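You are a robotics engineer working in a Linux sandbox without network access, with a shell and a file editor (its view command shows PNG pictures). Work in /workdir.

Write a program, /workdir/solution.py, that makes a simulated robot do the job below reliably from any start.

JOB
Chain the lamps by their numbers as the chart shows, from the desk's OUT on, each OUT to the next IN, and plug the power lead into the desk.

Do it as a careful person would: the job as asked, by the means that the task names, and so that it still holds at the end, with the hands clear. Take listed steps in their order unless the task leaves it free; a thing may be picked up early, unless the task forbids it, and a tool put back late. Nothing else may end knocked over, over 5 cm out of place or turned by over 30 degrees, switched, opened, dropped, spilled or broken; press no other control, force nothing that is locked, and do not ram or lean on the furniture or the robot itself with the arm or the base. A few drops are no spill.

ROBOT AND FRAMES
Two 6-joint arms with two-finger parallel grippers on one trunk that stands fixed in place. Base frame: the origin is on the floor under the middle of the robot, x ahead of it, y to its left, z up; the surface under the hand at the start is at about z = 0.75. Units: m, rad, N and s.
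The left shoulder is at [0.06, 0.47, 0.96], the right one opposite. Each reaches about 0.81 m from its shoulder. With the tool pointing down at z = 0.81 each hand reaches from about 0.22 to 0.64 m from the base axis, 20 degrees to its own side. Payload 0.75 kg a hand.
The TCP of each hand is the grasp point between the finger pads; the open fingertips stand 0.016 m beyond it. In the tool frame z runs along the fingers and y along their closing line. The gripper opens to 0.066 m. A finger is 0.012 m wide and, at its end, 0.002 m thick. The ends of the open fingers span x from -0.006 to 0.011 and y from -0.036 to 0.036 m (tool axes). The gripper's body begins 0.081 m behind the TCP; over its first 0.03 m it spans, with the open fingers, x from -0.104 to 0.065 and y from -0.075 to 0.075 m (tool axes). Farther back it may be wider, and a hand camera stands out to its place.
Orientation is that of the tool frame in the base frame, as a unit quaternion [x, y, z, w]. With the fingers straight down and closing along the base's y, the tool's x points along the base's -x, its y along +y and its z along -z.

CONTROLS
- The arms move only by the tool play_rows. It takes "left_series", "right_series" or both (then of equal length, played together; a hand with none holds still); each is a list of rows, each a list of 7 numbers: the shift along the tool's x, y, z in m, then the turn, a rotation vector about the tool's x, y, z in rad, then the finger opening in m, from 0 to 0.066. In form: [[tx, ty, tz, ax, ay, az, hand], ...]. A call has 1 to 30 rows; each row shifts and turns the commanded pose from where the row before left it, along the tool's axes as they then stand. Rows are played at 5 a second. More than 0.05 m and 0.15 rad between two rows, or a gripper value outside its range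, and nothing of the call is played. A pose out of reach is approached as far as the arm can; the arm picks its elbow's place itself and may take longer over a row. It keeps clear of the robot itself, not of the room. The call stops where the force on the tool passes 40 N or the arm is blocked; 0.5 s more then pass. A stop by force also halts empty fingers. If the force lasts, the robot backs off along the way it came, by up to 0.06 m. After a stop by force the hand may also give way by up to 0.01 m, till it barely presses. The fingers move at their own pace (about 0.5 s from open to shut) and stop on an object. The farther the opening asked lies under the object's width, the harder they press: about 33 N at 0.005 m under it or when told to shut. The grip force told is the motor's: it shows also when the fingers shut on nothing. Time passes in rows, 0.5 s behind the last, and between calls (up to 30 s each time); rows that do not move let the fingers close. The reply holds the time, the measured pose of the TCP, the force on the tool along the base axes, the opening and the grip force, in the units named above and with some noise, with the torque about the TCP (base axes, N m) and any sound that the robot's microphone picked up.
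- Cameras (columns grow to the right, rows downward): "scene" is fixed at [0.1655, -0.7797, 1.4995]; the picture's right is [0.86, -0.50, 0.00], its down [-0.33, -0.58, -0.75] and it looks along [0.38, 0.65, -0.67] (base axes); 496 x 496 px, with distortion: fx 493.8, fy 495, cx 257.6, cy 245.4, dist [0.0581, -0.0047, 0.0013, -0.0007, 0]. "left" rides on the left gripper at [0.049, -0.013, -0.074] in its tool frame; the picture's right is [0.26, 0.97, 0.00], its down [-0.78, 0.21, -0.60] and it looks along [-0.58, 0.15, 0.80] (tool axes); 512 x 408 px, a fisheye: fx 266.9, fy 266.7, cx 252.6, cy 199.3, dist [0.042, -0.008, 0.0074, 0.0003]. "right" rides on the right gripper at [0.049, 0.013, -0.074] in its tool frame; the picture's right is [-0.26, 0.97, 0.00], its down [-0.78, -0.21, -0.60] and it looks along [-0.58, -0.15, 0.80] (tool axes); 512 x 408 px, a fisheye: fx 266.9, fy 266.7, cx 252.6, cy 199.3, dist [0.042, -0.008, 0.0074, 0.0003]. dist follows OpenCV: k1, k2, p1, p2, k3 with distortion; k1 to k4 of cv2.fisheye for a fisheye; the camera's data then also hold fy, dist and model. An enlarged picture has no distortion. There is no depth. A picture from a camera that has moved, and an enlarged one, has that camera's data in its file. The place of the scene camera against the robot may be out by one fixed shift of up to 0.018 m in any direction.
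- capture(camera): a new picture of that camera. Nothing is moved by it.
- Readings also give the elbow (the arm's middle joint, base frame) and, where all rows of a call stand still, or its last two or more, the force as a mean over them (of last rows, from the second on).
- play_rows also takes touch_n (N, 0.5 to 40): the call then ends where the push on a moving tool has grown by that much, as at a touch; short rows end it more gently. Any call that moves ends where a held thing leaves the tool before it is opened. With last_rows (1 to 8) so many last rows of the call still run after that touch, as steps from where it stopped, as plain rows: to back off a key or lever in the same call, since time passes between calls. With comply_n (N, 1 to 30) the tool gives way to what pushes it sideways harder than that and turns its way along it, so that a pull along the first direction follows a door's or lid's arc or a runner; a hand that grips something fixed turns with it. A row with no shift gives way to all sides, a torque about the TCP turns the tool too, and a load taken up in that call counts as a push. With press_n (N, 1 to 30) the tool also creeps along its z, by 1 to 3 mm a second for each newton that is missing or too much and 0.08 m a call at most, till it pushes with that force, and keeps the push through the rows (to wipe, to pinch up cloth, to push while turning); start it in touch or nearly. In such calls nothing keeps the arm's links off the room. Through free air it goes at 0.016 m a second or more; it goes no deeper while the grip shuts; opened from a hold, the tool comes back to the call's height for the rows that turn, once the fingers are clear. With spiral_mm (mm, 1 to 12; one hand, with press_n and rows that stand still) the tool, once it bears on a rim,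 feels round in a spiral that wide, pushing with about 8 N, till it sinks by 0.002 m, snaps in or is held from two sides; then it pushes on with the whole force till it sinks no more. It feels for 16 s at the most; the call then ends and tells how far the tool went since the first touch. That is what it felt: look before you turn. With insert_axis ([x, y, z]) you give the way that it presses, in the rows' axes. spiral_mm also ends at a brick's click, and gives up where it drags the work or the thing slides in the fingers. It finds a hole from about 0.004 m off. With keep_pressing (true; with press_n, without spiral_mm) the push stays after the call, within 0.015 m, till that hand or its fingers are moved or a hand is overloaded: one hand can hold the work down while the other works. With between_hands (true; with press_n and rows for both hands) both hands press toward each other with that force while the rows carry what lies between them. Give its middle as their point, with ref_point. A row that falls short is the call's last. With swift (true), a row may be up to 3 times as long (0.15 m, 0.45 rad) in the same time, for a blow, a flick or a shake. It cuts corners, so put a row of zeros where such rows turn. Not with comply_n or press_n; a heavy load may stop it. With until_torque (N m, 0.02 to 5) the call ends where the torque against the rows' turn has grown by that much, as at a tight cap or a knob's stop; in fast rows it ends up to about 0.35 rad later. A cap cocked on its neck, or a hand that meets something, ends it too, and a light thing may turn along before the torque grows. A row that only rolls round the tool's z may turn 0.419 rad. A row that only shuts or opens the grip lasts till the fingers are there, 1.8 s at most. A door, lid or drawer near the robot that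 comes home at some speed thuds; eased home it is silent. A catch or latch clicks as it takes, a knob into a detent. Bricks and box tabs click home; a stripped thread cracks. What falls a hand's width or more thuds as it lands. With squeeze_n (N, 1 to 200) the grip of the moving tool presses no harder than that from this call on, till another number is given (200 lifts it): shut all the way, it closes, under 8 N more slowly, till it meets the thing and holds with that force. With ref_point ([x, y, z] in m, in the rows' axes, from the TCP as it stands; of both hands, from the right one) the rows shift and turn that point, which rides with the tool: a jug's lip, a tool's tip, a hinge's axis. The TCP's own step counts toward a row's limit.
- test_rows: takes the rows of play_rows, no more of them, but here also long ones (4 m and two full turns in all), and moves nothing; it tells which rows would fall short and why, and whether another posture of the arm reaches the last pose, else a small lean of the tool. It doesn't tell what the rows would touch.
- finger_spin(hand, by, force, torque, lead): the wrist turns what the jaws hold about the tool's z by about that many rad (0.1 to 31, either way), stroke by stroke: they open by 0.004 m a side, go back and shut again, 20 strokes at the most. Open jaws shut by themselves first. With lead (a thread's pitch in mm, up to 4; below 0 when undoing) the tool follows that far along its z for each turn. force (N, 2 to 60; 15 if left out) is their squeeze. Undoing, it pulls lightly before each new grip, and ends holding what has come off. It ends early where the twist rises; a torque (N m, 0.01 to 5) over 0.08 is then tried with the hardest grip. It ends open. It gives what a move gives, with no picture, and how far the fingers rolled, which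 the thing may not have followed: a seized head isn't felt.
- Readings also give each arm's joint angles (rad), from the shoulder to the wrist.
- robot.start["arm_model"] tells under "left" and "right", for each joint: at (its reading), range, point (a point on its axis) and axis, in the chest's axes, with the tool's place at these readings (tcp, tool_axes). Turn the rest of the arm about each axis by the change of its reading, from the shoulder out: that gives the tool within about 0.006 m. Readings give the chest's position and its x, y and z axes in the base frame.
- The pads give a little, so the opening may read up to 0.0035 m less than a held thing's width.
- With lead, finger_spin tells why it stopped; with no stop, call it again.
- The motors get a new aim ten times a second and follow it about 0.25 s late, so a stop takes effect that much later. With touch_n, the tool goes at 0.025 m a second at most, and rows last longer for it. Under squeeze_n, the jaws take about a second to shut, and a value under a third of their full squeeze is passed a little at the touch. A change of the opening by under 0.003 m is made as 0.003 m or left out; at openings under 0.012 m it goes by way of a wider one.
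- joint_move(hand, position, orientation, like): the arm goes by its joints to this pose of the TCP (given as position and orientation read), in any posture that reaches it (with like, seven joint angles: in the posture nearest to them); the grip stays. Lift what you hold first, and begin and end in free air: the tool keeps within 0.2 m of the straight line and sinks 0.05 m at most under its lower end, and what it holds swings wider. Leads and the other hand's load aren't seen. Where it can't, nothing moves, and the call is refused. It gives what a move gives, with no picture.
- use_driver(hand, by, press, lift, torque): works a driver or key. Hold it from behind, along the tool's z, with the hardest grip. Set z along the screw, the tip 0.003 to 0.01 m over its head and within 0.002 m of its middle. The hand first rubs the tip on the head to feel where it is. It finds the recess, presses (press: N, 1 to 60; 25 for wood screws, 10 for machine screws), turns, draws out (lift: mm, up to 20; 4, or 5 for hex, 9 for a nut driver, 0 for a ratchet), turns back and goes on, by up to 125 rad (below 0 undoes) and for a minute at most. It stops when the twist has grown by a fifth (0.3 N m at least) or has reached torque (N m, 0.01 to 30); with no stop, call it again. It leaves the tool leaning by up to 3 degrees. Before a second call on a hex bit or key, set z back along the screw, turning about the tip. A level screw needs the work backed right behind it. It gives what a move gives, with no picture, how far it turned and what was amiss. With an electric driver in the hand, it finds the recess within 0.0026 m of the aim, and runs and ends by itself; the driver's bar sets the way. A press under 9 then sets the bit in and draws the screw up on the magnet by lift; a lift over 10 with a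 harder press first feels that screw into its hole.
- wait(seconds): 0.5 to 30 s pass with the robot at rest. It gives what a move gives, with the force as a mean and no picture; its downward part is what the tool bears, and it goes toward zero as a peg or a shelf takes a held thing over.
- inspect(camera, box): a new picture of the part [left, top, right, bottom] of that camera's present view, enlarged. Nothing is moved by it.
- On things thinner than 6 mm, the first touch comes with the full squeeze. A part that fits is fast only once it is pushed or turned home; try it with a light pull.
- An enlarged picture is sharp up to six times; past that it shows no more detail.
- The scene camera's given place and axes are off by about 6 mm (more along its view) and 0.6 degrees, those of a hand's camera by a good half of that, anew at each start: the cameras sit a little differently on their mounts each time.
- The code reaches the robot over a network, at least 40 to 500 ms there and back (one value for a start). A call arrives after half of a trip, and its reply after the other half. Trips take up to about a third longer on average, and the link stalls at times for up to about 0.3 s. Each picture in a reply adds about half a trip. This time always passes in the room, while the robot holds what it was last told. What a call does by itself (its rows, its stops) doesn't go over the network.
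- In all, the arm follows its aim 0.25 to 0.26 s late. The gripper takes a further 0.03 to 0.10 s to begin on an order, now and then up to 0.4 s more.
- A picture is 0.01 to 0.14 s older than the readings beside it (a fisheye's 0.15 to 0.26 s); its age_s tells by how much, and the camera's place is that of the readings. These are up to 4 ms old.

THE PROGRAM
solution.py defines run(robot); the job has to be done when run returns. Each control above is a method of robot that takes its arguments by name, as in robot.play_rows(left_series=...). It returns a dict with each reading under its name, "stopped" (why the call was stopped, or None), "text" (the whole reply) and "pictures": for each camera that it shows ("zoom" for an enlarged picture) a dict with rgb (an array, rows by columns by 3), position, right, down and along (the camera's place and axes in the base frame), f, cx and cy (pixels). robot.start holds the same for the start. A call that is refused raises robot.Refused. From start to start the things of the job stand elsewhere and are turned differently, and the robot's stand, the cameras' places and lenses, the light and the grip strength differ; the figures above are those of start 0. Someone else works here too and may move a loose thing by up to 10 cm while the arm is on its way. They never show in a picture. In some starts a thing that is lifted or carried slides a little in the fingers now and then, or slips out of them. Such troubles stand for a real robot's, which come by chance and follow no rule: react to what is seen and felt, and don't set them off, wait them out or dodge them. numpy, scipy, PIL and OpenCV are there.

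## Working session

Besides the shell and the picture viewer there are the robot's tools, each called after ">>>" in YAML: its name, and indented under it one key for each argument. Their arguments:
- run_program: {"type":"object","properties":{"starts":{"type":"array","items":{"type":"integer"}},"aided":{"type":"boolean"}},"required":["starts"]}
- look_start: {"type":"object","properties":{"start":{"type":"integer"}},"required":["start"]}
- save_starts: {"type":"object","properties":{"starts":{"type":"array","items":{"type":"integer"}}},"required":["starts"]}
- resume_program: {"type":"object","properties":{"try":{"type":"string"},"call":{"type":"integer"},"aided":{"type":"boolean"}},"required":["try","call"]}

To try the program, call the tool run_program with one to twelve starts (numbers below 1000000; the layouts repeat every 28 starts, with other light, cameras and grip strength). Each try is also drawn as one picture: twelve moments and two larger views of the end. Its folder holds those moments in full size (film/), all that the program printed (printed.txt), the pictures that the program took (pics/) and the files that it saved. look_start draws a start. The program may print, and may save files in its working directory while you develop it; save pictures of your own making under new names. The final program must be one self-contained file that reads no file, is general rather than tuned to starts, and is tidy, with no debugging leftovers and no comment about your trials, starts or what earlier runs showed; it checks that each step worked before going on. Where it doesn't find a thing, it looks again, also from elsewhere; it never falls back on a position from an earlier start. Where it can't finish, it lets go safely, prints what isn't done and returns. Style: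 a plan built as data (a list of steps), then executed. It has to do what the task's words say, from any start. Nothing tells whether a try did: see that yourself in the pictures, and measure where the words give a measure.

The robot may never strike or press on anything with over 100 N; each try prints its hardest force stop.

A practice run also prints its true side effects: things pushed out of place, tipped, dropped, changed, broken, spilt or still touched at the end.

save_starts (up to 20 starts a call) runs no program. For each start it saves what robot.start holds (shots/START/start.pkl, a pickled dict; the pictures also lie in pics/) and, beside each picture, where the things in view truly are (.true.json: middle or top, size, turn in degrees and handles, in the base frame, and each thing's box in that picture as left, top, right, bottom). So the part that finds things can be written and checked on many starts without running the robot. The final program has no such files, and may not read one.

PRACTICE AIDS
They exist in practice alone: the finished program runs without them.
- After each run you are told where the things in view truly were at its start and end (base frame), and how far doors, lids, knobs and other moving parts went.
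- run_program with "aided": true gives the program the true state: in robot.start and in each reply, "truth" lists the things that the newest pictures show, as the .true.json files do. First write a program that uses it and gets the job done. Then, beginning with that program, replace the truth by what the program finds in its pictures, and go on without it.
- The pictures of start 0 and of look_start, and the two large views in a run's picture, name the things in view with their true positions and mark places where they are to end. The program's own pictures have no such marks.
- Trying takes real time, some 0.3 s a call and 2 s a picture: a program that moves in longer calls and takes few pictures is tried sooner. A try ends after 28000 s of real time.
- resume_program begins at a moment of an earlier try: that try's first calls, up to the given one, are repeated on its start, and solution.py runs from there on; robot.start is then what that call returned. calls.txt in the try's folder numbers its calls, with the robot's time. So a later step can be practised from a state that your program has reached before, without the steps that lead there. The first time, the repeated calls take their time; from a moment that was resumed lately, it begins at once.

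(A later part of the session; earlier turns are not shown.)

```bash
cd /workdir; cat runs/019_start5/trace.txt | cut -c1-220 | head -80
```

```text
   4     7 fingers True   -1.6    2.2    1.1 |   0.0  -0.1  -0.1
   8    12 lamps 1 1 [391.3  34.7 887.5]
  10    14 lamps 1 2 [392.6 141.2 894.8]
  12    16 lamps 0 2 [393.3 249.7 892.8]
  15    20 fingers True   -0.6   -2.4    5.0 |   0.1   0.1   0.3
  17    23 lamps 1 2 [366.9 -29.3 882.8]
  19    25 lamps 2 2 [ 375.4 -139.   889.9]
  21    27 lamps 2 3 [ 374.4 -249.4  893.8]
  23    29 lamps 3 5 [ 373.8 -355.7  893. ]
  25    31 lamps 1 5 [ 374.5 -464.3  892.3]
  27    33 lamps 0 5 [ 373.2 -573.5  885.4]
  27    33 False  453.7 -125.3  750.0 |   0.0   0.0   0.3 [0.57 0.77 0.96 0.53 0.72] [29.82 98.9 ]
  27    33 True  446.8  144.3  750.0 |   0.0   0.0   0.1 [0. 0. 0. 0. 0.] [0. 0.]
  27    33 False  453.1    2.7  750.0 |   0.0   0.0   0.3 [0.94 0.58 0.53 0.32 0.43] [30.21 99.21]
  27    33 False  454.3 -253.2  750.0 |   0.0   0.0   0.2 [0.42 0.68 0.54 0.29 0.35] [18.15 64.58]
  27    33 False  442.6 -512.4  750.0 |   0.0   0.0   2.2 [0.28 0.33 0.48 0.29 0.62] [17.83 62.07]
  27    33 False  454.9 -380.8  750.0 |   0.0   0.0   0.3 [0.17 0.16 0.2  0.37 0.17] [ 9.25 31.17]
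  40    50 gaps [(448, 145, np.float64(0.2), False), (454, 3, np.float64(0.4), True), (455, -125, np.float64(0.4), True), (456, -253, np.float64(0.4), True), (456, -381, np.float64(0.4), True), (444, -513, np.float64(2.3
  44    54    over yel(339,36,57,0.89) yel(241,75,78,0.86)
  44    54    over red(332,-101,-27,0.99) red(355,-81,-37,0.96)
  44    54    over whi(400,-149,-22,0.87)
  47    60    over red(354,-82,-36,0.93) red(331,-102,-28,0.89)
  47    60    over blu(337,-336,-24,1.00) blu(361,-285,-24,0.99)
  47    60    over whi(377,-201,-23,0.86) whi(399,-149,-22,0.86)
  49    64    over ora(392,-385,-13,0.88) ora(378,-440,-14,0.88)
  49    64    over blu(361,-286,-25,1.00) blu(337,-336,-25,0.99)
  49    64    over whi(377,-202,-22,0.88)
  51    66    over ora(377,-440,-15,0.91) ora(391,-386,-15,0.84)
  51    66 [("the desk's OUT", 'yellow', 1, 0.11), ("lamp 1's IN", 'yellow', -1, 0.031), ("lamp 1's OUT", 'red', 1, -0.025), ("lamp 2's IN", 'red', -1, -0.225), ("lamp 2's OUT", 'white', -1, -0.281), ("lamp 3's IN", 'whi
  57    76   slide 2    1.5    0.1   -0.2 |   0.1   0.3   0.2 [438.1 144.7 792.7] F [-7.5  4.9  3.3]
  58    78   slide 5    1.9   -0.4   -0.0 |   0.2   0.5   0.3 [438.3 144.2 792.4] F [-11.4   6.1   1.5]
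  59    79   slide 8    2.3   -0.8    0.2 |   0.1   0.2   0.4 [438.3 143.8 792. ] F [-13.4   4.9   2.2]
  60    80   slide 11   -3.9    4.7    2.5 |  -0.3   0.1   0.3 [444.8 149.3 792.7] F [-15.6   5.6   2.8]
  61    81   slide 13    2.7    2.4    1.0 |  -0.2   0.3   0.5 [444.8 147.  791.2] F [-21.4   7.9   1.4]
  62    82   slide 15    2.7    2.1    1.1 |  -0.2   0.3   0.6 [444.8 146.7 791.1] F [-23.9   6.2   2.7]
  63    83   slide 17    2.7    2.2    1.5 |  -0.3   0.5   0.5 [444.9 146.8 790.7] F [-25.    7.3   3.1]
  67    88 SLID  454.3  144.8  750.0 |   0.0   0.0   0.3 True
  69    91    over bla(396,222,-4,0.82)
  69    91    over yel(236,45,-101,0.94) yel(340,36,56,0.81)
  78   103    slid search, q was 0.48    0.0    0.0    0.0 |   0.0  -0.0   0.0
  78   103 pick left tilt 18 skew 0 along -17  yel(236,43,-102,0.48) gap 16.0 the yellow plug isn't seen in the fingers
  78   103 >>> the desk's OUT: the yellow plug isn't seen in the fingers
  83   112    over bla(395,222,-4,0.72)
  83   112    over yel(240,44,-104,0.95) yel(339,36,56,0.88)
  92   125    slid search, q was 0.55   -0.4   -0.0    3.5 |   0.0 -12.0   0.0
  92   125 pick left tilt 18 skew 0 along -17  yel(240,41,-105,0.53) gap 16.0 seat    1.9    0.2   -1.0 |  -0.1  -2.8  -0.2
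  95   132    slid search, q was 0.68   -1.6   -0.0    3.3 |   0.0  -6.0   0.0
  95   132   see True kin [-30.1  -1.1   0.8] vis [-30.4  -1.1   1.7] seat   -0.1   -0.1    0.1 |  -0.1  -0.6  -0.5 q 0.63
  99   137   see True kin [-8.4 -0.3 -0.9] vis [-8.  -0.3 -1. ] seat   -0.3   -0.0   -0.0 |   0.7   1.9   0.3 q 0.71
 101   139   see True kin [-4.7 -0.7 -2. ] vis [-4.5 -1.  -1. ] seat    0.1    0.1    0.1 |  -0.1  -0.6   0.1 q 0.80
 103   140   see True kin [-4.1 -1.2  0.4] vis [-3.5 -0.9  0.5] seat    0.2    0.3   -0.2 |   0.1   0.0   0.6 q 0.75
 106   145   press 5 [ 3.6 -0.5  1.4] F [-7.4  0.7  0.9] lag [19.1 15.  -0.7] 
 107   145   see False kin [ 3.6 -0.5  1.4] vis [ 3.9 -1.5  4.2] seat   -0.4   -0.9    2.0 |   0.8  -2.6  -1.6 q 0.93
 108   147   press 8 [ 8.1 -0.6  4. ] F [-16.4   5.    0.8] lag [26.6 20.1  2.4] 
 109   148   press 10 [ 9.3 -1.   3.1] F [-19.6   5.5   0.5] lag [34.6 25.8  4.3] 
 110   149   press 12 [ 9.5 -0.3  2.9] F [-26.5  11.    4.6] lag [40.7 29.4  4.6] 
 111   150   press 14 [ 9.6 -0.3  2.9] F [-27.7   8.1   3.2] lag [45.8 34.4  5.6] 
 112   152   press 16 [ 9.6 -0.3  2.8] F [-25.8   4.8   5.6] lag [50.9 38.9  6.8] 
 113   153   press 19 [ 9.7 -0.3  2.7] F [-24.6   3.    5.1] lag [56.6 42.8  9.1] 
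 114   154   press 22 [ 9.8 -0.4  2.6] F [-31.2   9.9   3.8] lag [57.9 38.8 12.7] 
 115   155   press 22 [10.5  1.   1.6] F [-35.3  12.2   3.2] lag [59.7 40.6 13. ] WIGGLE [0. 0. 4.]
 120   161    follow failed yellow  457.3  107.0  768.3 |   2.0  -4.3   0.9 q 0.40 c 0.83
 120   161 NOT HOME the desk's OUT NO CLICK unit  454.4  145.2  750.0 |   0.0   0.0   0.4
 125   168   slide 2    1.6   -0.9   -0.8 |   0.4   0.2   0.4 [444.6 144.3 793.3] F [-9.   6.7  1.5]
 126   169   slide 5    2.0    0.2    0.1 |  -0.1   0.3   0.4 [444.8 145.4 792.3] F [-12.2   6.7   1.4]
 127   171   slide 8    2.1    0.4   -0.1 |  -0.2   0.5   0.5 [444.7 145.6 792.4] F [-15.7   5.6   1.7]
 128   172   slide 11    2.0    0.4   -0.0 |  -0.2   0.5   0.5 [444.8 145.6 792.4] F [-13.8   0.4   1.3]
 129   173   slide 13    2.1    0.3   -0.1 |  -0.3   0.5   0.6 [444.8 145.5 792.4] F [-20.3   5.1   1.7]
 130   174   slide 15    1.9    0.0   -0.1 |  -0.2   0.3   0.4 [445.  145.2 792.5] F [-20.3   1.7   3.7]
 131   175   slide 17    2.1    0.0   -0.1 |  -0.2   0.3   0.4 [445.  145.2 792.4] F [-20.9   1.4   2.9]
 135   180 SLID  454.4  145.0  750.0 |   0.0   0.0   0.4 True
 137   182    over bla(395,222,-4,0.85)
 137   182    over yel(419,100,-158,0.54)
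 139   184    over yel(352,66,139,0.71)
 141   186    over yel(417,100,-163,0.62) yel(354,64,140,0.59)
 144   193    over yel(353,66,140,0.48)
 147   199    over yel(350,68,138,0.73)
 147   199 STAGING yel(350,68,138,0.73) for [454.7 110. ]
 147   199    spot  236.3  -22.8  757.6 |  -0.0  -0.0 -177.8 ease 1.22
 156   217 pick right tilt 26 skew -22 along -17  yel(338,85,139,0.73) gap 21.0 seat    4.5    0.0   -0.7 |   0.0   0.0   0.0
```

```bash
cd /workdir && cat runs/019_start8/trace.txt | cut -c1-200 | grep -v "lamps\|over " | sed -n 8,330p
```

```text
  27    27 False  555.6 -347.3  750.0 |   0.0   0.0  -1.8 [0.32 0.3  0.38 0.65 0.29] [18.03 57.54]
  40    41 gaps [(547, 196, np.float64(1.5), False), (561, 51, np.float64(0.1), True), (559, -89, np.float64(-1.7), True), (556, -220, np.float64(-1.7), True), (552, -348, np.float64(-1.8), True), (53
  51    54 [("the desk's OUT", 'yellow', 1, 0.161), ("lamp 1's IN", 'yellow', -1, 0.079), ("lamp 1's OUT", 'red', 1, 0.023), ("lamp 2's IN", 'red', -1, -0.192), ("lamp 2's OUT", 'white', -1, -0.248), 
  57    63   slide 2    0.5    0.9   -0.3 |   0.2   0.5  -0.2 [538.5 197.4 793.2] F [-7.4  3.8  1.5]
  58    64   slide 5    1.6    1.3   -0.1 |   0.0   0.5  -0.5 [539.  197.8 792.6] F [-13.5   5.    1.7]
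  59    65   slide 8    1.7    0.2   -0.4 |   0.1   0.6  -0.7 [539.1 196.6 792.8] F [-11.6   2.    3. ]
  60    66   slide 11    1.2    0.3   -0.4 |   0.2   0.3  -0.5 [539.6 196.7 793. ] F [-16.1   4.4   2.2]
  61    67   slide 13   -4.9    3.5   -0.5 |   0.0  -0.3  -0.7 [545.8 199.7 795.8] F [-16.7   4.8   3.2]
  62    68   slide 15   -2.6    6.5    0.5 |  -0.3  -0.3  -0.6 [550.6 202.6 794. ] F [-21.4   6.1   2.6]
  63    69   slide 17    2.1    3.2    1.6 |  -0.5   0.4  -0.8 [551.3 199.3 790.8] F [-28.1   6.7   3. ]
  67    73 SLID  560.2  196.6  750.0 |   0.0   0.0  -0.2 True
  78    84 pick left tilt 18 skew 0 along -17  yel(457,123,13,0.96) gap 15.8 seat    2.7    0.5   -0.6 |   0.4  -1.0   0.1
  81    88   see True kin [-32.1  -2.5  -1.9] vis [-33.5  -4.5  -2.6] seat   -0.4   -0.0    0.3 |  -0.2  -0.1   0.2 q 1.00
  85    92   see True kin [-6.3 -0.7  0.3] vis [-6.6 -1.4  0.5] seat   -0.5   -0.1    0.4 |   0.3   0.4   0.1 q 0.99
  87    93   see True kin [-4.  -1.3  1.6] vis [-4.6 -1.9  1.7] seat   -0.0   -0.0    0.0 |   0.0  -0.0  -0.1 q 0.99
  89    94   see True kin [-4.   0.3 -1.3] vis [-2.6  0.4 -1.6] seat    0.1    0.0   -0.1 |  -0.0   0.2   0.0 q 0.99
  91    96   see True kin [-3.7  1.6 -2.2] vis [-3.4  1.3 -2.6] seat    0.0    0.0   -0.0 |   0.0  -0.0   0.0 q 0.94
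  94   100   press 5 [2.5 0.  1.1] F [-10.    3.3   0.9] lag [12.6 11.7  1.6] 
  95   100   see True kin [2.5 0.  1.1] vis [ 2.  -0.3  0.7] seat   -0.2   -0.1    0.0 |  -0.1   0.3  -0.1 q 1.00
  96   101   press 8 [ 4.  -0.   0.9] F [-15.4   4.9   2. ] lag [19.1 17.9  4.5] 
  97   102   press 10 [ 4.9 -0.2  0.7] F [-21.    7.7   1.6] lag [24.1 22.7  6.2] 
  98   103   press 12 [ 5.3 -0.2  0.7] F [-21.8   6.4   1.3] lag [28.6 26.9  7.5] 
  99   104   press 14 [5.6 0.1 0.8] F [-22.8   5.6   0.9] lag [32.6 31.4  8.8] 
 100   105    !! None snap []
 100   105   press 16 [ 9.7 -0.2  0.8] F [-18.2   1.6  -1.6] lag [32.6 36.1 10.6] 
 105   110    out 0.3   -1.5    0.1    1.6 |  -1.3   3.1  -0.1
 105   110 HOME the desk's OUT clicked unit  560.9  198.5  750.0 |   0.0   0.0  -0.3
 116   121 pick left tilt 30 skew 0 along -17  yel(479,62,-35,0.91) gap 15.8 seat   -0.2    0.3   -3.0 |  -0.1  -0.7  -0.4
 119   125   see True kin [-31.5  -1.3  -0.1] vis [-31.2  -3.4  -0.8] seat   -0.6   -0.1    0.3 |   0.2  -0.0  -0.0 q 0.97
 123   129   see True kin [-5.1  1.5 -0.1] vis [-5.2  0.3  0.1] seat   -0.4   -0.1    0.2 |   0.0  -0.0  -0.1 q 0.94
 126   132   press 5 [2.4 0.  0.7] F [-6.7  4.2  0.7] lag [15.1 15.9  1.5] 
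 127   132   see True kin [2.4 0.  0.7] vis [ 2.8 -0.2  0.5] seat   -0.0   -0.0    0.1 |  -0.1   0.9   0.0 q 1.00
 128   134   press 8 [4.5 0.8 0.5] F [-9.7  0.   0.3] lag [23.8 23.5  4.2] 
 129   135   press 10 [5.6 0.8 0.3] F [-10.8   0.2   2.2] lag [29.8 30.1  5.9] 
 130   136   press 12 [6.4 0.5 0.1] F [-22.2   8.2   2.8] lag [35.3 36.2  7.3] 
 131   137    !! None snap []
 131   137   press 14 [9.1 1.  0.4] F [-17.    4.7   0.1] lag [38.7 41.3  8.5] 
 136   142    out 1.3   -2.3   -0.2    1.7 |  -1.5   1.7   0.8
 136   142 HOME lamp 1's IN clicked unit  560.0   52.7  750.0 |   0.0   0.0  -0.6
 147   154 pick left tilt 35 skew -22 along -17  red(482,12,7,0.95) gap 15.8 seat   -0.3    0.1   -1.2 |   0.7  -0.5  -1.1
 150   158   see True kin [-32.1  -1.4  -2.6] vis [-33.5  -2.4  -2.8] seat   -0.2    0.0    0.1 |   0.1   0.1   0.2 q 0.92
 154   161   see True kin [-6.5 -1.8  1.3] vis [-9.2 -3.5  1.4] seat   -0.7   -0.1    0.3 |   0.2   0.0   0.0 q 0.95
 156   163   see True kin [-4.7 -1.4 -0.1] vis [-5.3 -0.4 -0. ] seat    0.0   -0.0    0.0 |  -0.1   0.1  -0.0 q 0.94
 159   166   press 5 [ 0.4 -0.5  0.3] F [-12.8   9.    4.2] lag [21.8 19.6  2.1] 
 160   166   see True kin [ 0.4 -0.5  0.3] vis [ 2.7 -0.4  0.9] seat    0.0    0.2    0.5 |  -0.2  -1.3   0.9 q 0.94
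 161   168   press 8 [ 3.6 -0.8  1. ] F [-18.7  12.7   3.3] lag [31.3 29.4  4.5] 
 162   169   press 10 [ 4.2 -0.9  1.1] F [-23.5  14.6   3.4] lag [38.2 35.9  6. ] 
 163   170   press 12 [ 6.3 -0.5  1. ] F [-17.    6.4   1.7] lag [43.3 42.4  7.7] 
 164   171    !! None snap []
 164   171   press 14 [ 9.  -0.1  0.7] F [-28.1  12.6   4. ] lag [48.9 49.6  9.5] 
 169   177    out 1.6   -2.0   -0.1    1.4 |  -1.2   2.2  -0.5
 169   177 HOME lamp 1's OUT clicked unit  561.5   52.8  750.0 |   0.0   0.0  -0.2
 172   182 IN THE WAY lamp 2's IN whi(493,-180,-165,0.68)
 172   182    spot  493.0 -146.6  757.6 |   0.0   0.0 178.6 ease 1.00
 181   196    slid search, q was 0.57    0.0    0.0    0.0 |   0.0   0.0  -0.0
 181   196 pick right tilt 8 skew -22 along -17  whi(488,-166,173,0.57) gap 15.8 seat    1.0   -0.4   -1.6 |   0.5   0.3   0.4
 187   203 put down  493.0 -146.6  757.6 |   0.0   0.0 178.6
 200   220 pick right tilt 18 skew 0 along -17  red(497,-47,-1,0.95) gap 15.8 seat    1.0   -0.7   -1.5 |  -0.6  -1.9   0.3
 203   225   see True kin [-32.1  -0.4   0.9] vis [-30.6  -3.4   1.9] seat    0.0   -0.0   -0.1 |  -0.1  -0.2  -0.0 q 0.88
 207   228   see True kin [-4.7 -0.3 -0.7] vis [-5.1 -0.1 -0.6] seat   -0.8    0.2    0.6 |   0.4   0.5  -0.2 q 0.93
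 210   231   press 5 [1.5 0.3 0.4] F [-13.   -4.2   3.1] lag [ 13.7 -11.5   0.7] 
 211   231   see True kin [1.5 0.3 0.4] vis [2.  0.4 0.6] seat   -0.4    0.2    0.4 |  -0.2  -0.3   0.3 q 0.96
 212   233   press 8 [4.4 0.  0.8] F [-16.   -5.4   0.9] lag [ 18.7 -17.1   3. ] 
 213   234   press 10 [5.9 0.5 1.1] F [-16.6  -4.7   0.7] lag [ 23.4 -22.5   4.3] 
 214   235   press 12 [6.2 0.4 1.1] F [-20.5  -3.8  -0.1] lag [ 28.5 -26.5   6. ] 
 215   236   press 14 [6.7 0.5 1. ] F [-18.4  -1.7   1.9] lag [ 31.9 -31.3   7.4] 
 216   237   press 16 [7.4 0.4 0.9] F [-26.   -5.    2.4] lag [ 35.6 -35.8   8.9] 
 217   238    !! None snap []
 217   238   press 19 [12.  -0.9  1. ] F [-22.2  -2.7  -0.7] lag [ 37.2 -41.4  10.9] 
 222   243    out -0.0   -1.2    0.1    1.4 |   2.1   3.0  -0.3
 222   243 HOME lamp 2's IN clicked unit  555.2 -217.7  750.0 |   0.0   0.0  -1.3
 235   256 pick right tilt 18 skew 0 along -17 SNUG whi(499,-148,5,0.91) gap 15.8 seat    0.1   -0.6   -1.5 |  -0.9  -1.4  -0.1
 238   260   see True kin [-37.8  13.3   0.7] vis [-38.9  14.5   1.9] seat    0.2   -0.0   -0.0 |   0.1  -0.1  -0.2 q 0.93
 242   264   see True kin [-9.3  5.4 -1.5] vis [-8.9  5.3 -1.5] seat   -0.1   -0.0    0.0 |  -0.0   0.0  -0.0 q 0.93
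 244   265   see True kin [-3.9  4.5  2.4] vis [-3.8  4.7  2.3] seat    0.0    0.0   -0.0 |   0.1  -0.1   0.0 q 0.94
 246   266   see True kin [-5.   4.  -0.5] vis [-4.2  3.5 -0.7] seat   -0.0   -0.0   -0.0 |   0.1  -0.0  -0.0 q 0.93
 248   268   see True kin [-5.   3.1 -0.6] vis [-5.1  3.  -1.1] seat   -0.1    0.0    0.1 |  -0.1   0.0  -0.0 q 0.93
 251   271   press 5 [-2.4  4.4 -2.4] F [-17.    0.8   5.9] lag [ 22.  -31.5   1.9] 
 252   271   see True kin [-2.4  4.4 -2.4] vis [-2.4  4.5 -2.7] seat   -0.0    0.0   -0.0 |   0.0   0.4   0.1 q 0.92
 253   272   press 8 [-2.5  4.7 -2.6] F [-20.4   1.2   9.4] lag [ 24.3 -32.4   1.4] 
 254   273   press 10 [-2.4  4.8 -2.7] F [-20.3   1.1   7.7] lag [ 27.4 -35.8   3.3] 
 255   275   press -3 [-7.8  4.4 -5.8] F [ 8.4  7.3 -4.1] lag [  6.2 -12.1   8.1] 
 257   276   see True kin [-26.6   1.8   2.3] vis [-26.3   1.    1.8] seat    0.0   -0.1    0.1 |   0.1  -0.8  -0.4 q 0.91
 261   280   see True kin [-6.4  1.3 -0.3] vis [-7.2  0.9 -0.2] seat   -0.1    0.0    0.1 |   0.0   0.0   0.1 q 0.91
 264   283   press 5 [-1.4  0.8 -1.6] F [-17.8   1.9   6.1] lag [ 21.4 -29.5   0.5] 
 265   283   see True kin [-1.4  0.8 -1.6] vis [-1.1  0.9 -2.2] seat    0.2   -0.0   -0.2 |   0.2   0.2   0.1 q 0.86
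 266   284   press 8 [-1.   0.9 -1.9] F [-19.5   1.4   7.9] lag [ 24.3 -33.4   0.5] 
 267   285   press 10 [-0.8  1.  -1.9] F [-21.1   2.2  11.2] lag [ 27.2 -36.8   2.4] 
 268   287   press -3 [-7.7  0.3 -5.4] F [ 8.6  9.  -4.8] lag [  8.1 -13.    7.7] 
 270   288   see True kin [-24.9  -0.9   2.5] vis [-24.9  -1.7   3. ] seat   -0.0   -0.2    1.0 |   0.5  -3.1  -0.6 q 0.89
 274   291   see True kin [-6.5 -1.3  1. ] vis [-6.9 -1.5  1.3] seat   -0.1    0.0    0.1 |   0.0   0.1   0.1 q 0.89
 276   293   see True kin [-4.5 -1.3  0.5] vis [-4.1 -1.3  0.5] seat    0.1   -0.0   -0.1 |   0.1  -0.1   0.1 q 0.83
 278   294   see True kin [-3.3 -1.   0.1] vis [-3.2 -1.   0. ] seat   -0.0   -0.0    0.0 |  -0.1   0.0  -0.1 q 0.86
 281   297   press 5 [1.3 0.1 0.4] F [-10.8   3.1   2.8] lag [ 16.3 -22.9   1.3] 
 282   297   see True kin [1.3 0.1 0.4] vis [1.2 0.1 0.4] seat   -0.2    0.1    0.2 |  -0.0   0.2   0.2 q 0.80
 283   298   press 8 [3.5 0.2 0.5] F [-12.1   2.3   1.2] lag [ 19.9 -27.8   2.9] 
 284   299   press 10 [5.1 0.  0.5] F [-17.3   1.4   3.7] lag [ 23.7 -31.    4.4] 
 285   300   press 12 [ 5.6 -0.1  0.4] F [-22.6   0.5   2.5] lag [ 27.8 -34.7   5.9] 
 286   301   press 14 [ 6.2 -0.   0.3] F [-20.7   1.7   4.4] lag [ 30.6 -38.5   7.4] 
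 287   302   press 16 [ 8.5 -0.2  0.4] F [-22.7   2.1   2. ] lag [ 31.9 -41.6   8.7] 
 288   303    !! None snap []
 288   303   press 19 [10.7 -0.3  0.2] F [-27.3   2.    0.9] lag [ 36.3 -47.3  11.2] 
 293   309    out 0.5   -1.3    0.4    1.1 |   2.1   1.8  -1.8
 293   309 HOME lamp 2's OUT clicked unit  554.6 -220.0  750.0 |   0.0   0.0   0.2
 302   320    !! None pop []
 304   321 pick right tilt 35 skew -22 along -17 SNUG whi(506,-122,8,0.92) gap 15.8 seat    4.7   -0.3    0.3 |  -0.9  -1.1   0.7
 307   324   see True kin [-29.5  -0.6  -0.2] vis [-26.8  -1.8   0.7] seat   -0.1   -0.1   -0.1 |  -0.1   0.3  -0.2 q 0.87
 311   328   see True kin [-6.   1.7 -1.1] vis [-5.4  2.1 -1. ] seat    0.1    0.1    0.2 |  -0.0  -0.3   0.3 q 0.92
 313   329   see True kin [-6.6 -0.5 -1.4] vis [-6.4 -1.1 -1.2] seat   -0.1   -0.1    0.0 |   0.0  -0.1  -0.3 q 0.93
 315   330   see True kin [-4.9 -0.7 -0.4] vis [-7.1 -0.7 -0.6] seat   -0.1   -0.0   -0.2 |  -0.0   0.5  -0.1 q 0.97
 318   334   press 5 [1.7 0.9 1.6] F [-7.2 -0.7  3.7] lag [ 19.  -15.7   1.6] 
 319   334   see False kin [1.7 0.9 1.6] vis [1.6 1.  1. ] seat   -0.1    0.1   -0.3 |  -0.0   0.8   0.1 q 0.86
 320   336   press 8 [2.6 1.1 1.1] F [-16.5  -8.6   4.1] lag [ 28.9 -24.2   4.9] 
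 321   337   press 10 [3.2 1.  1.1] F [-18.5  -8.6   5.8] lag [ 35.6 -30.4   6.5] 
 322   338   press 12 [4.1 1.1 1.2] F [-22.8 -10.2   4.4] lag [ 41.2 -37.    7.9] 
 323   339   press 14 [5.  0.5 1.3] F [-19.8  -5.3   1.3] lag [ 47.2 -42.8   9.4] 
 324   340    !! None snap []
 324   340   press 16 [ 8.3 -0.5  1.1] F [-20.3  -4.7  -1.6] lag [ 48.6 -45.6  11.7] 
 329   346    out 0.1   -1.0   -0.3    5.1 |  -0.5  -4.2   0.2
 329   346 HOME lamp 3's IN clicked unit  555.3  -89.6  750.0 |   0.0   0.0  -1.6
 342   360 pick right tilt 18 skew 0 along -17  blu(490,-261,14,1.00) gap 15.8 seat    3.2   -0.8   -0.7 |  -1.7  -1.9   0.0
 345   364   see True kin [-32.2  -1.4   0.1] vis [-35.1  -2.5   1. ] seat    0.1    0.0   -0.1 |  -0.2  -0.2   0.1 q 1.00
 349   368   see True kin [-5.8  0.8 -0. ] vis [-5.4  1.2  1.1] seat   -1.0   -0.0    0.6 |  -0.1  -0.5  -0.8 q 0.88
 351   369   see True kin [-4.3 -0.1  0.3] vis [-3.3  0.5 -0. ] seat    0.1    0.1   -0.1 |   0.3   0.2   0.2 q 0.92
 354   373   press 5 [ 2.7 -0.3  0.5] F [-16.   -8.1   2.6] lag [ 15.2 -13.7   1.3] 
 355   373   see True kin [ 2.7 -0.3  0.5] vis [ 3.2 -0.2 -1.1] seat    0.4   -0.0   -0.7 |   0.4   2.5   0.1 q 0.98
 356   374   press 8 [ 7.7 -0.2 -1.1] F [-3.8  4.6  6.1] lag [ 21.  -22.3   3.6] 
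 357   375   press 10 [ 7.9 -0.2 -1.5] F [-19.9  -5.4   4.2] lag [ 30.5 -28.1   5.5] 
 358   376   press 12 [ 8.2 -0.4 -1.5] F [-21.9  -5.6   4.1] lag [ 35.5 -33.5   6.5] 
 359   377    !! None snap []
 359   377   press 14 [11.9 -0.5 -1.3] F [-22.7  -6.    1. ] lag [ 37.1 -39.2   7.8] 
 364   383    out 0.6   -1.2   -0.1    0.8 |   1.6   2.0   0.4
 364   383 HOME lamp 3's OUT clicked unit  557.7  -90.2  750.0 |   0.0   0.0  -1.4
 375   394 pick right tilt 18 skew 0 along -17  blu(498,-314,-48,0.94) gap 15.8 seat    2.7   -0.7    0.7 |  -0.3  -2.2  -0.0
 378   399   see True kin [-31.2   1.3   0.4] vis [-32.3  -2.    1.3] seat    0.2   -0.1   -0.2 |  -0.0  -0.3  -0.1 q 0.97
 382   403   see True kin [-6.   0.9 -0.7] vis [-6.3  1.1 -0.5] seat   -0.7    0.2    0.5 |   0.3   0.5  -0.2 q 0.93
 384   404   see True kin [-5.1  1.1  0.5] vis [-5.   0.8 -0.4] seat   -0.0   -0.0    0.0 |  -0.2   0.2  -0.1 q 0.95
 387   407   press 5 [ 3.8 -0.1 -0.8] F [-7.8 -0.8  3.4] lag [ 7.8 -8.4  1. ] 
 388   407   see True kin [ 3.8 -0.1 -0.8] vis [ 4.8 -0.  -0.1] seat    0.1    0.1    0.4 |   0.6  -1.7   0.4 q 0.98
 389   409   press 8 [ 6.3 -0.2  0.2] F [-17.   -1.    3.6] lag [ 13.8 -11.9   2.2] 
 390   410   press 10 [7.7 0.4 0.1] F [-13.8   0.6   1.4] lag [ 16.  -14.9   4. ] 
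 391   410   press 12 [ 8.4  0.4 -0. ] F [-23.3  -2.3   5.7] lag [ 19.1 -16.8   5.5] 
 392   411    !! None snap []
 392   411   press 14 [12.1  0.3 -0. ] F [-16.8   0.    2.3] lag [ 18.4 -19.1   7. ] 
 397   416    out -0.1   -0.7    0.1    0.6 |   1.8   2.7  -0.3
 397   416 HOME lamp 4's IN clicked unit  553.4 -345.3  750.0 |   0.0   0.0  -1.6
 408   428 pick right tilt 18 skew 22 along -17  ora(404,-371,45,0.99) gap 16.0 seat    4.6   -0.1    0.9 |  -0.8  -1.7   1.8
 411   433   see True kin [-32.9  -0.    0.5] vis [-34.1  -0.7   1.7] seat   -0.4    0.1    0.3 |   0.0   0.2  -0.1 q 1.00
 415   436   see True kin [-6.3  1.  -0.9] vis [-6.1  0.5 -1.3] seat   -0.2    0.0    0.1 |  -0.1  -0.0  -0.1 q 0.99
 417   438   see True kin [-5.1 -0.7 -0.4] vis [-4.  -0.8 -1.3] seat    0.6   -0.1   -0.5 |  -0.2  -0.2   0.2 q 0.97
 419   439   see True kin [-4.9 -0.2 -1.1] vis [-3.4 -1.4 -1. ] seat    0.1   -0.0   -0.1 |   0.0  -0.0  -0.0 q 0.97
 421   440   see True kin [-3.5  0.5 -0.2] vis [-6.6  0.7 -1. ] seat   -0.7    0.1    0.5 |   0.2   0.2  -0.2 q 0.99
 424   443   press 5 [-1.9  2.2 -3. ] F [-16.7  -1.9   3. ] lag [12.2 -7.2  3.7] 
 425   443   see True kin [-1.9  2.2 -3. ] vis [-1.8  2.7 -2.5] seat   -0.5    0.1    0.3 |  -0.1   0.1  -0.2 q 1.00
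 426   444   press 8 [-0.9  2.8 -2.7] F [-15.7  -1.2   7.6] lag [12.5 -7.4  3.2] 
 427   445   press 10 [-1.   2.9 -2.8] F [-24.1  -2.7   7. ] lag [15.6 -8.8  4.7] 
 428   446   press -3 [-7.2  4.  -5.6] F [ 9.5  2.3 -4.2] lag [2.5 1.4 7.8] 
 430   448   see True kin [-27.9  -0.6   0.5] vis [-27.4  -0.9   0. ] seat    0.8   -0.5   -0.3 |   0.2  -0.9  -0.7 q 1.00
 434   451   see True kin [-7.5  1.8 -0.5] vis [-8.2  1.4 -0.2] seat   -0.3    0.1    0.2 |   0.3   0.1  -0.1 q 0.96
 436   452   see True kin [-4.7  1.7 -0.3] vis [-4.8  1.5 -0.4] seat   -0.2   -0.0    0.1 |  -0.2  -0.1  -0.1 q 0.96
 438   453   see True kin [-3.  -1.3  0.9] vis [-2.7 -0.8  0.1] seat    0.6   -0.1   -0.4 |  -0.1  -0.0   0.2 q 0.99
 441   456   press 5 [0.6 0.6 0.1] F [-10.   -0.1   1.2] lag [ 8.9 -6.9  1.4] 
 442   456   see True kin [0.6 0.6 0.1] vis [ 1.2 -0.4 -0.1] seat   -0.0    0.0    0.0 |  -0.1  -0.5   0.1 q 0.98
 443   457   press 8 [ 2.7 -0.   0.1] F [-14.5  -1.4   1.1] lag [11.1 -8.9  3.8] 
 444   458   press 10 [3.4 0.  0.1] F [-13.6  -1.3   1.9] lag [ 13.7 -10.2   5.2] 
 445   459   press 12 [ 5.1 -0.1  0.1] F [-13.1   0.2  -2.8] lag [ 14.7 -11.3   6.8] 
 446   460   press 14 [ 5.5 -0.2  0. ] F [-18.3   0.1   1.2] lag [ 17.9 -13.    8.4] 
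 447   460   press 16 [ 5.9 -0.2  0.2] F [-19.6  -0.1   0.3] lag [ 20.  -14.5   9.8] 
 448   461   press 19 [ 6.7 -0.3 -0.1] F [-23.4  -0.5   2.4] lag [ 22.4 -16.8  12.6] 
 449   462   press 22 [ 7.  -0.3 -0.1] F [-25.2   0.6   2.5] lag [ 25.7 -19.3  14.6] 
 450   463   press 22 [7.9 0.  0.1] F [-24.6   1.3   2.6] lag [ 25.2 -20.1  14.7] WIGGLE [0. 0. 4.]
 451   464   press 22 [ 8.4 -0.3 -0.4] F [-31.6  -1.5   4.1] lag [ 25.5 -18.2  14.8] WIGGLE [ 0.  0. -4.]
 452   465    !! None snap []
 452   465   press 22 [12.9 -0.3 -1. ] F [-16.2   2.4   6.8] lag [ 21.1 -18.7  15.4] WIGGLE [ 0. -4.  0.]
 457   470    out 1.3   -2.3    0.5    2.1 |   2.1   0.5  -0.3
 457   470 HOME lamp 4's OUT clicked unit  554.0 -346.0  750.0 |   0.0   0.0  -1.2
 462   476   slide 2   -0.4    0.3   -0.3 |  -0.7   0.5  -0.0 [ 527.3 -471.6  793.6] F [-8.2  0.5  2.4]
 463   477   slide 5    2.0    0.2    0.5 |  -0.6   0.9   0.7 [ 527.6 -471.7  791.9] F [-12.1   0.    2.8]
 464   478   slide 8    2.1    0.5    0.6 |  -0.6   1.0   0.6 [ 527.8 -471.4  791.8] F [-13.8   0.6   3.2]
 465   479   slide 11    1.2    0.6    0.4 |  -0.9   0.9   0.5 [ 528.6 -471.3  792.3] F [-14.2   1.5   1.7]
 466   480   slide 13   -0.4    0.3   -0.2 |  -0.9   0.6   0.6 [ 530.6 -471.6  793.6] F [-18.5   0.3   2.6]
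 467   480   slide 15   -3.0   -0.6   -0.6 |  -0.7   0.2   0.5 [ 534.9 -472.6  795. ] F [-18.3   0.4   2.3]
 468   481   slide 17   -5.4   -0.1   -1.1 |  -1.0  -0.1   0.2 [ 541.3 -472.2  796.6] F [-20.6   1.1   4.1]
 469   482   slide 17    1.0   -0.4   -0.7 |  -0.8   0.7   0.6 [ 542.1 -472.5  793.4] F [-24.    0.3   2.5]
 473   486 SLID  550.2 -473.3  750.0 |   0.0   0.0  -1.0 True
 484   497 pick right tilt 18 skew 0 along -17  ora(445,-456,-47,0.95) gap 15.8 seat    2.8   -0.3    0.7 |  -0.7  -2.1   0.8
 487   502   see True kin [-31.1   1.9   0.2] vis [-32.4   2.1   1.4] seat    0.1   -0.2   -0.1 |   0.2   0.2  -0.4 q 0.99
 491   505   see True kin [-7.   1.2 -1. ] vis [-7.1 -0.4 -1.4] seat   -0.1    0.0    0.1 |   0.1  -0.1   0.0 q 0.95
 493   507   see True kin [-4.3 -0.1  1.2] vis [-4.5 -0.3  0.5] seat   -0.0   -0.0    0.0 |  -0.0  -0.1  -0.0 q 0.93
 496   509   press 5 [ 2.1  0.3 -0.2] F [-13.4  -0.3   2.5] lag [ 6.4 -5.3  1.7] 
 497   509   see True kin [ 2.1  0.3 -0.2] vis [2.1 0.2 0.4] seat   -0.4    0.2    0.4 |  -0.1  -0.2   0.1 q 0.96
 498   510   press 8 [3.6 0.4 0.5] F [-10.6   0.1   1.7] lag [ 9.6 -6.   3.9] 
 499   511   press 10 [4.8 0.3 0.4] F [-17.1  -0.2   1.9] lag [11.6 -6.2  5.5] 
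 500   512   press 12 [5.  0.2 0.4] F [-19.4   1.    1.5] lag [14.4 -6.7  7. ] 
 501   513   press 14 [5.3 0.2 0.4] F [-18.2   0.3   2.3] lag [15.9 -7.3  8.6] 
 502   514   press 16 [5.6 0.3 0.3] F [-20.2   0.3   2.5] lag [17.6 -8.  10.3] 
 503   515   press 19 [6.3 0.3 0.6] F [-24.5   1.1   1. ] lag [19.8 -8.9 12.3] 
 504   516   press 22 [6.6 0.4 0.5] F [-26.1   0.6   0.2] lag [22.6 -9.7 15. ] 
 505   517   press 22 [7.6 0.7 0.6] F [-25.5   0.3   1.5] lag [ 22.1 -10.8  15. ] WIGGLE [0. 0. 4.]
 506   518    !! None snap []
 506   518   press 22 [10.5  0.3  0.9] F [-22.8   0.2  -2.7] lag [20.2 -8.5 14.9] WIGGLE [ 0.  0. -4.]
 511   522    out 0.3   -2.3    0.6    2.3 |   2.4   3.6  -2.4
 511   522 HOME lamp 5's IN clicked unit  551.7 -474.5  750.0 |   0.0   0.0  -1.0
 513   523    out 0.3   -2.1    0.6    2.1 |   2.8   3.1  -2.3
 513   523 HOME lamp 5's IN clicked unit  550.8 -472.6  750.0 |   0.0   0.0  -0.9
 515   525    out 1.2   -2.5    0.6    2.2 |   1.9   1.1  -0.5
 515   525 HOME lamp 4's OUT clicked unit  554.0 -343.9  750.0 |   0.0   0.0  -1.0
 517   526    out 0.3   -1.1    0.3    0.8 |   2.1   2.0  -1.6
 517   526 HOME lamp 4's IN clicked unit  554.1 -343.9  750.0 |   0.0   0.0  -1.0
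 519   528    out 0.5   -1.2   -0.1    0.8 |   1.7   1.7   0.5
 519   528 HOME lamp 3's OUT clicked unit  557.7  -87.3  750.0 |   0.0   0.0  -1.5
 521   529    out 0.4   -1.1   -0.1    0.6 |   0.9   1.6   0.7
 521   529 HOME lamp 3's IN clicked unit  558.0  -86.7  750.0 |   0.0   0.0  -1.3
 523   531    out 0.7    0.7    0.1    2.6 |  -3.0   0.3  -2.6
 523   531 HOME lamp 2's OUT clicked unit  553.5 -221.8  750.0 |   0.0   0.0   0.1
 525   533    out 1.6   -2.6   -0.2    1.4 |   0.9   2.0   3.8
 525   533 HOME lamp 2's IN clicked unit  553.4 -216.2  750.0 |   0.0   0.0   0.3
 528   538    follow failed red  562.4   18.8  771.6 |  -2.1  -0.3   0.1 q 0.21 c 0.41
 528   538 NOT HOME lamp 1's OUT clicked unit  559.1   47.4  750.0 |   0.0   0.0   2.7
 553   574 STAGING red(545,19,48,0.49) for [560.4  19.5]
 553   574    spot  400.6  142.4  757.6 |   0.0   0.0 105.8 ease 0.28
 553   574 >>> lamp 1's OUT: there is no place for the red plug
 580   612 STAGING red(547,11,44,0.56) for [560.4  19.5]
 580   612    spot  434.4  155.6  757.6 |   0.0   0.0  95.7 ease 0.29
 580   612 >>> lamp 1's OUT: there is no place for the red plug
 595   639 STAGING red(550,16,48,0.79) for [560.4  19.5]
 595   639    spot  459.2  170.0  757.6 |   0.0   0.0  91.7 ease 0.30
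 595   639 >>> lamp 1's OUT: there is no place for the red plug
 622   678 STAGING red(519,-3,-127,0.62) for [560.4  19.5]
 622   678    spot  373.3   88.8  757.6 |  -0.0  -0.0 -178.1 ease 0.49
 629   691 pick right tilt 35 skew 180 along -10 SNUG red(516,-12,-141,0.92) gap 0.0 the fingers don't hold the red plug
 629   691 >>> lamp 1's OUT: the fingers don't hold the red plug
 642   710 STAGING red(546,10,41,0.68) for [560.4  19.5]
 642   710    spot  390.7  135.2  757.6 |   0.0   0.0 106.7 ease 0.28
 642   710 >>> lamp 1's OUT: there is no place for the red plug
 655   730 STAGING red(547,10,41,0.69) for [560.4  19.5]
 655   730    spot  466.5  166.1  757.6 |   0.0   0.0  86.9 ease 0.30
 655   730 >>> lamp 1's OUT: there is no place for the red plug
 674   761 STAGING red(548,10,41,0.68) for [560.4  19.5]
 674   761    spot  467.2  165.8  757.6 |   0.0   0.0  86.6 ease 0.29
 674   761 >>> lamp 1's OUT: there is no place for the red plug
 693   791 STAGING red(548,10,40,0.68) for [560.4  19.5]
 693   791    spot  413.6  145.8  757.6 |   0.0   0.0 100.2 ease 0.30
 693   791 >>> lamp 1's OUT: there is no place for the red plug
 706   811 STAGING red(547,13,41,0.65) for [560.4  19.5]
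 706   811    spot  390.7  137.7  757.6 |   0.0   0.0 106.5 ease 0.35
 713   823 pick right tilt 35 skew 0 along -24 SNUG red(539,6,38,1.00) gap 0.0 the fingers don't hold the red plug
 713   823 >>> lamp 1's OUT: the fingers don't hold the red plug
 726   840 STAGING red(546,11,41,0.67) for [560.4  19.5]
 726   840    spot  444.5  156.8  757.6 |   0.0   0.0  92.1 ease 0.28
 726   840 >>> lamp 1's OUT: there is no place for the red plug
 739   861 STAGING red(546,11,41,0.66) for [560.4  19.5]
 739   861    spot  497.3  176.5  757.6 |   0.0   0.0  79.7 ease 0.29
 739   861 >>> lamp 1's OUT: there is no place for the red plug
 742   870 >>> Stopped: lamp 1's OUT couldn't be plugged. Not plugged: lamp 1's OUT, the desk's power socket.
```

View /workdir/runs/019_start8/film.png

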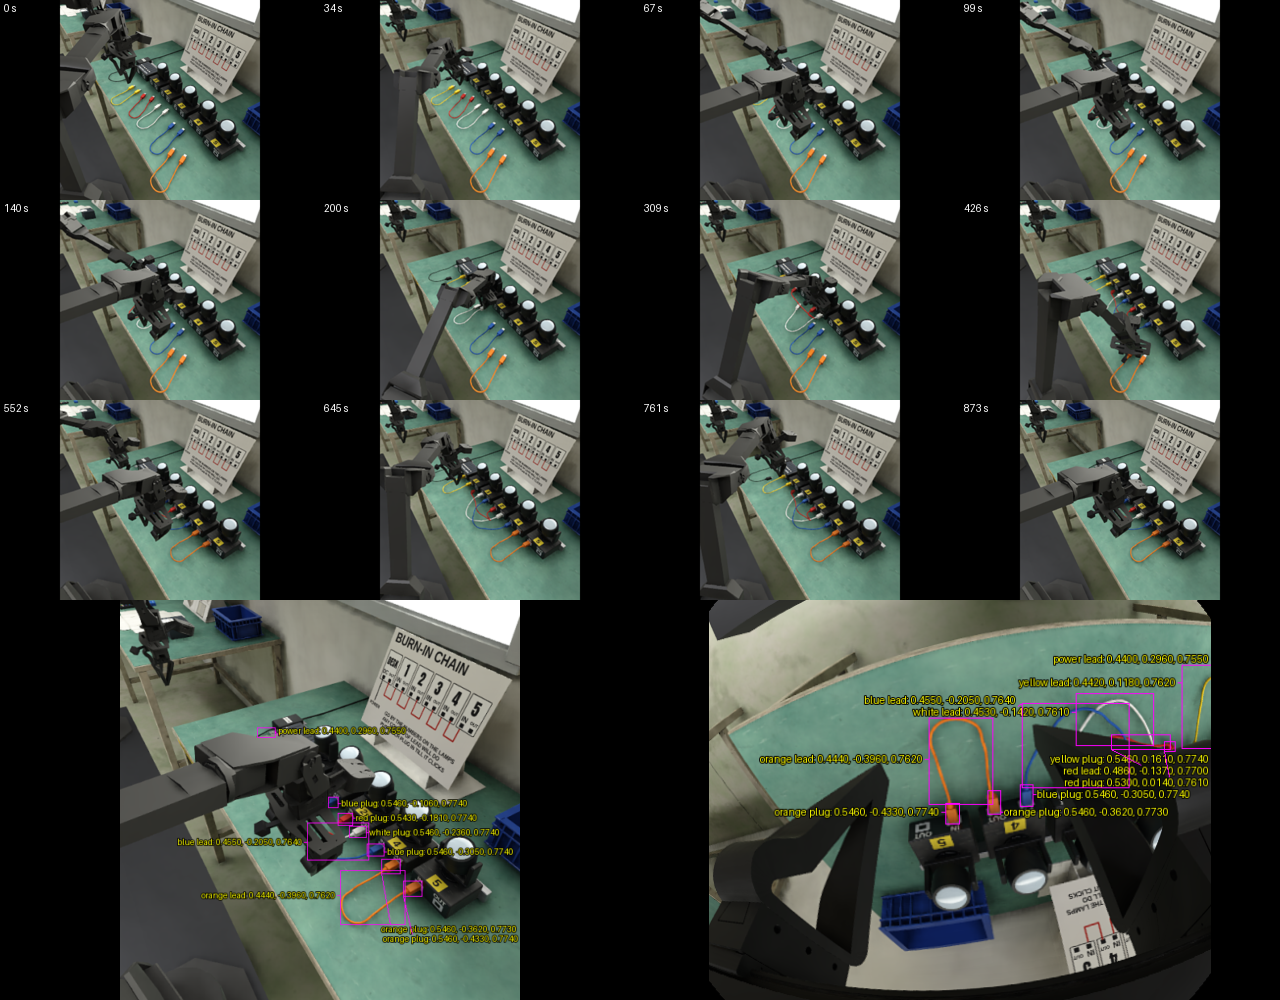

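```bash
cd /workdir && cat vw.py | head -60; grep -n "" runs/019_start8/calls.txt | sed -n 290,308p | cut -c1-200
```

```text
from off import *
ims=[]; cols=4; nofit=False
for a in sys.argv[1:]:
    if a.startswith('-c'): cols=int(a[2:]); continue
    if a=='-n': nofit=True; continue
    run,sel=a.split(':'); run=run.replace('/','_start'); run=run.zfill(3+len(run)-run.index('_'))
    if sel[0].isdigit():
        s=set()
        for p in sel.split(','):
            b=list(map(int,p.split('-'))); s|=set(range(b[0],b[-1]+1))
        sel=s
    ims+=[draw(v,fits=not nofit) for v in views(run,sel)]
g=grid(ims,cols)
if g.shape[1]>1700: g=cv2.resize(g,None,fx=1700/g.shape[1],fy=1700/g.shape[1],interpolation=cv2.INTER_AREA)
save('a.png',g); print(len(ims))
290:290 306.0 s play_rows
291:291 307.4 s play_rows
292:292 308.8 s play_rows
293:293 308.9 s inspect
294:294 311.3 s play_rows
295:295 311.4 s inspect
296:296 314.1 s play_rows
297:297 314.2 s inspect
298:298 316.0 s play_rows
299:299 317.0 s play_rows
300:300 318.2 s play_rows
301:301 318.4 s inspect
302:302 319.5 s play_rows
303:303 320.7 s play_rows
304:304 320.8 s inspect
305:305 322.9 s play_rows
306:306 324.3 s play_rows
307:307 324.4 s inspect
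308:308 326.0 s play_rows
```

```bash
cd /workdir && python3 vw.py 19/8:169-172,187-200,222-236,293-307 -c4
```

```text
19
```

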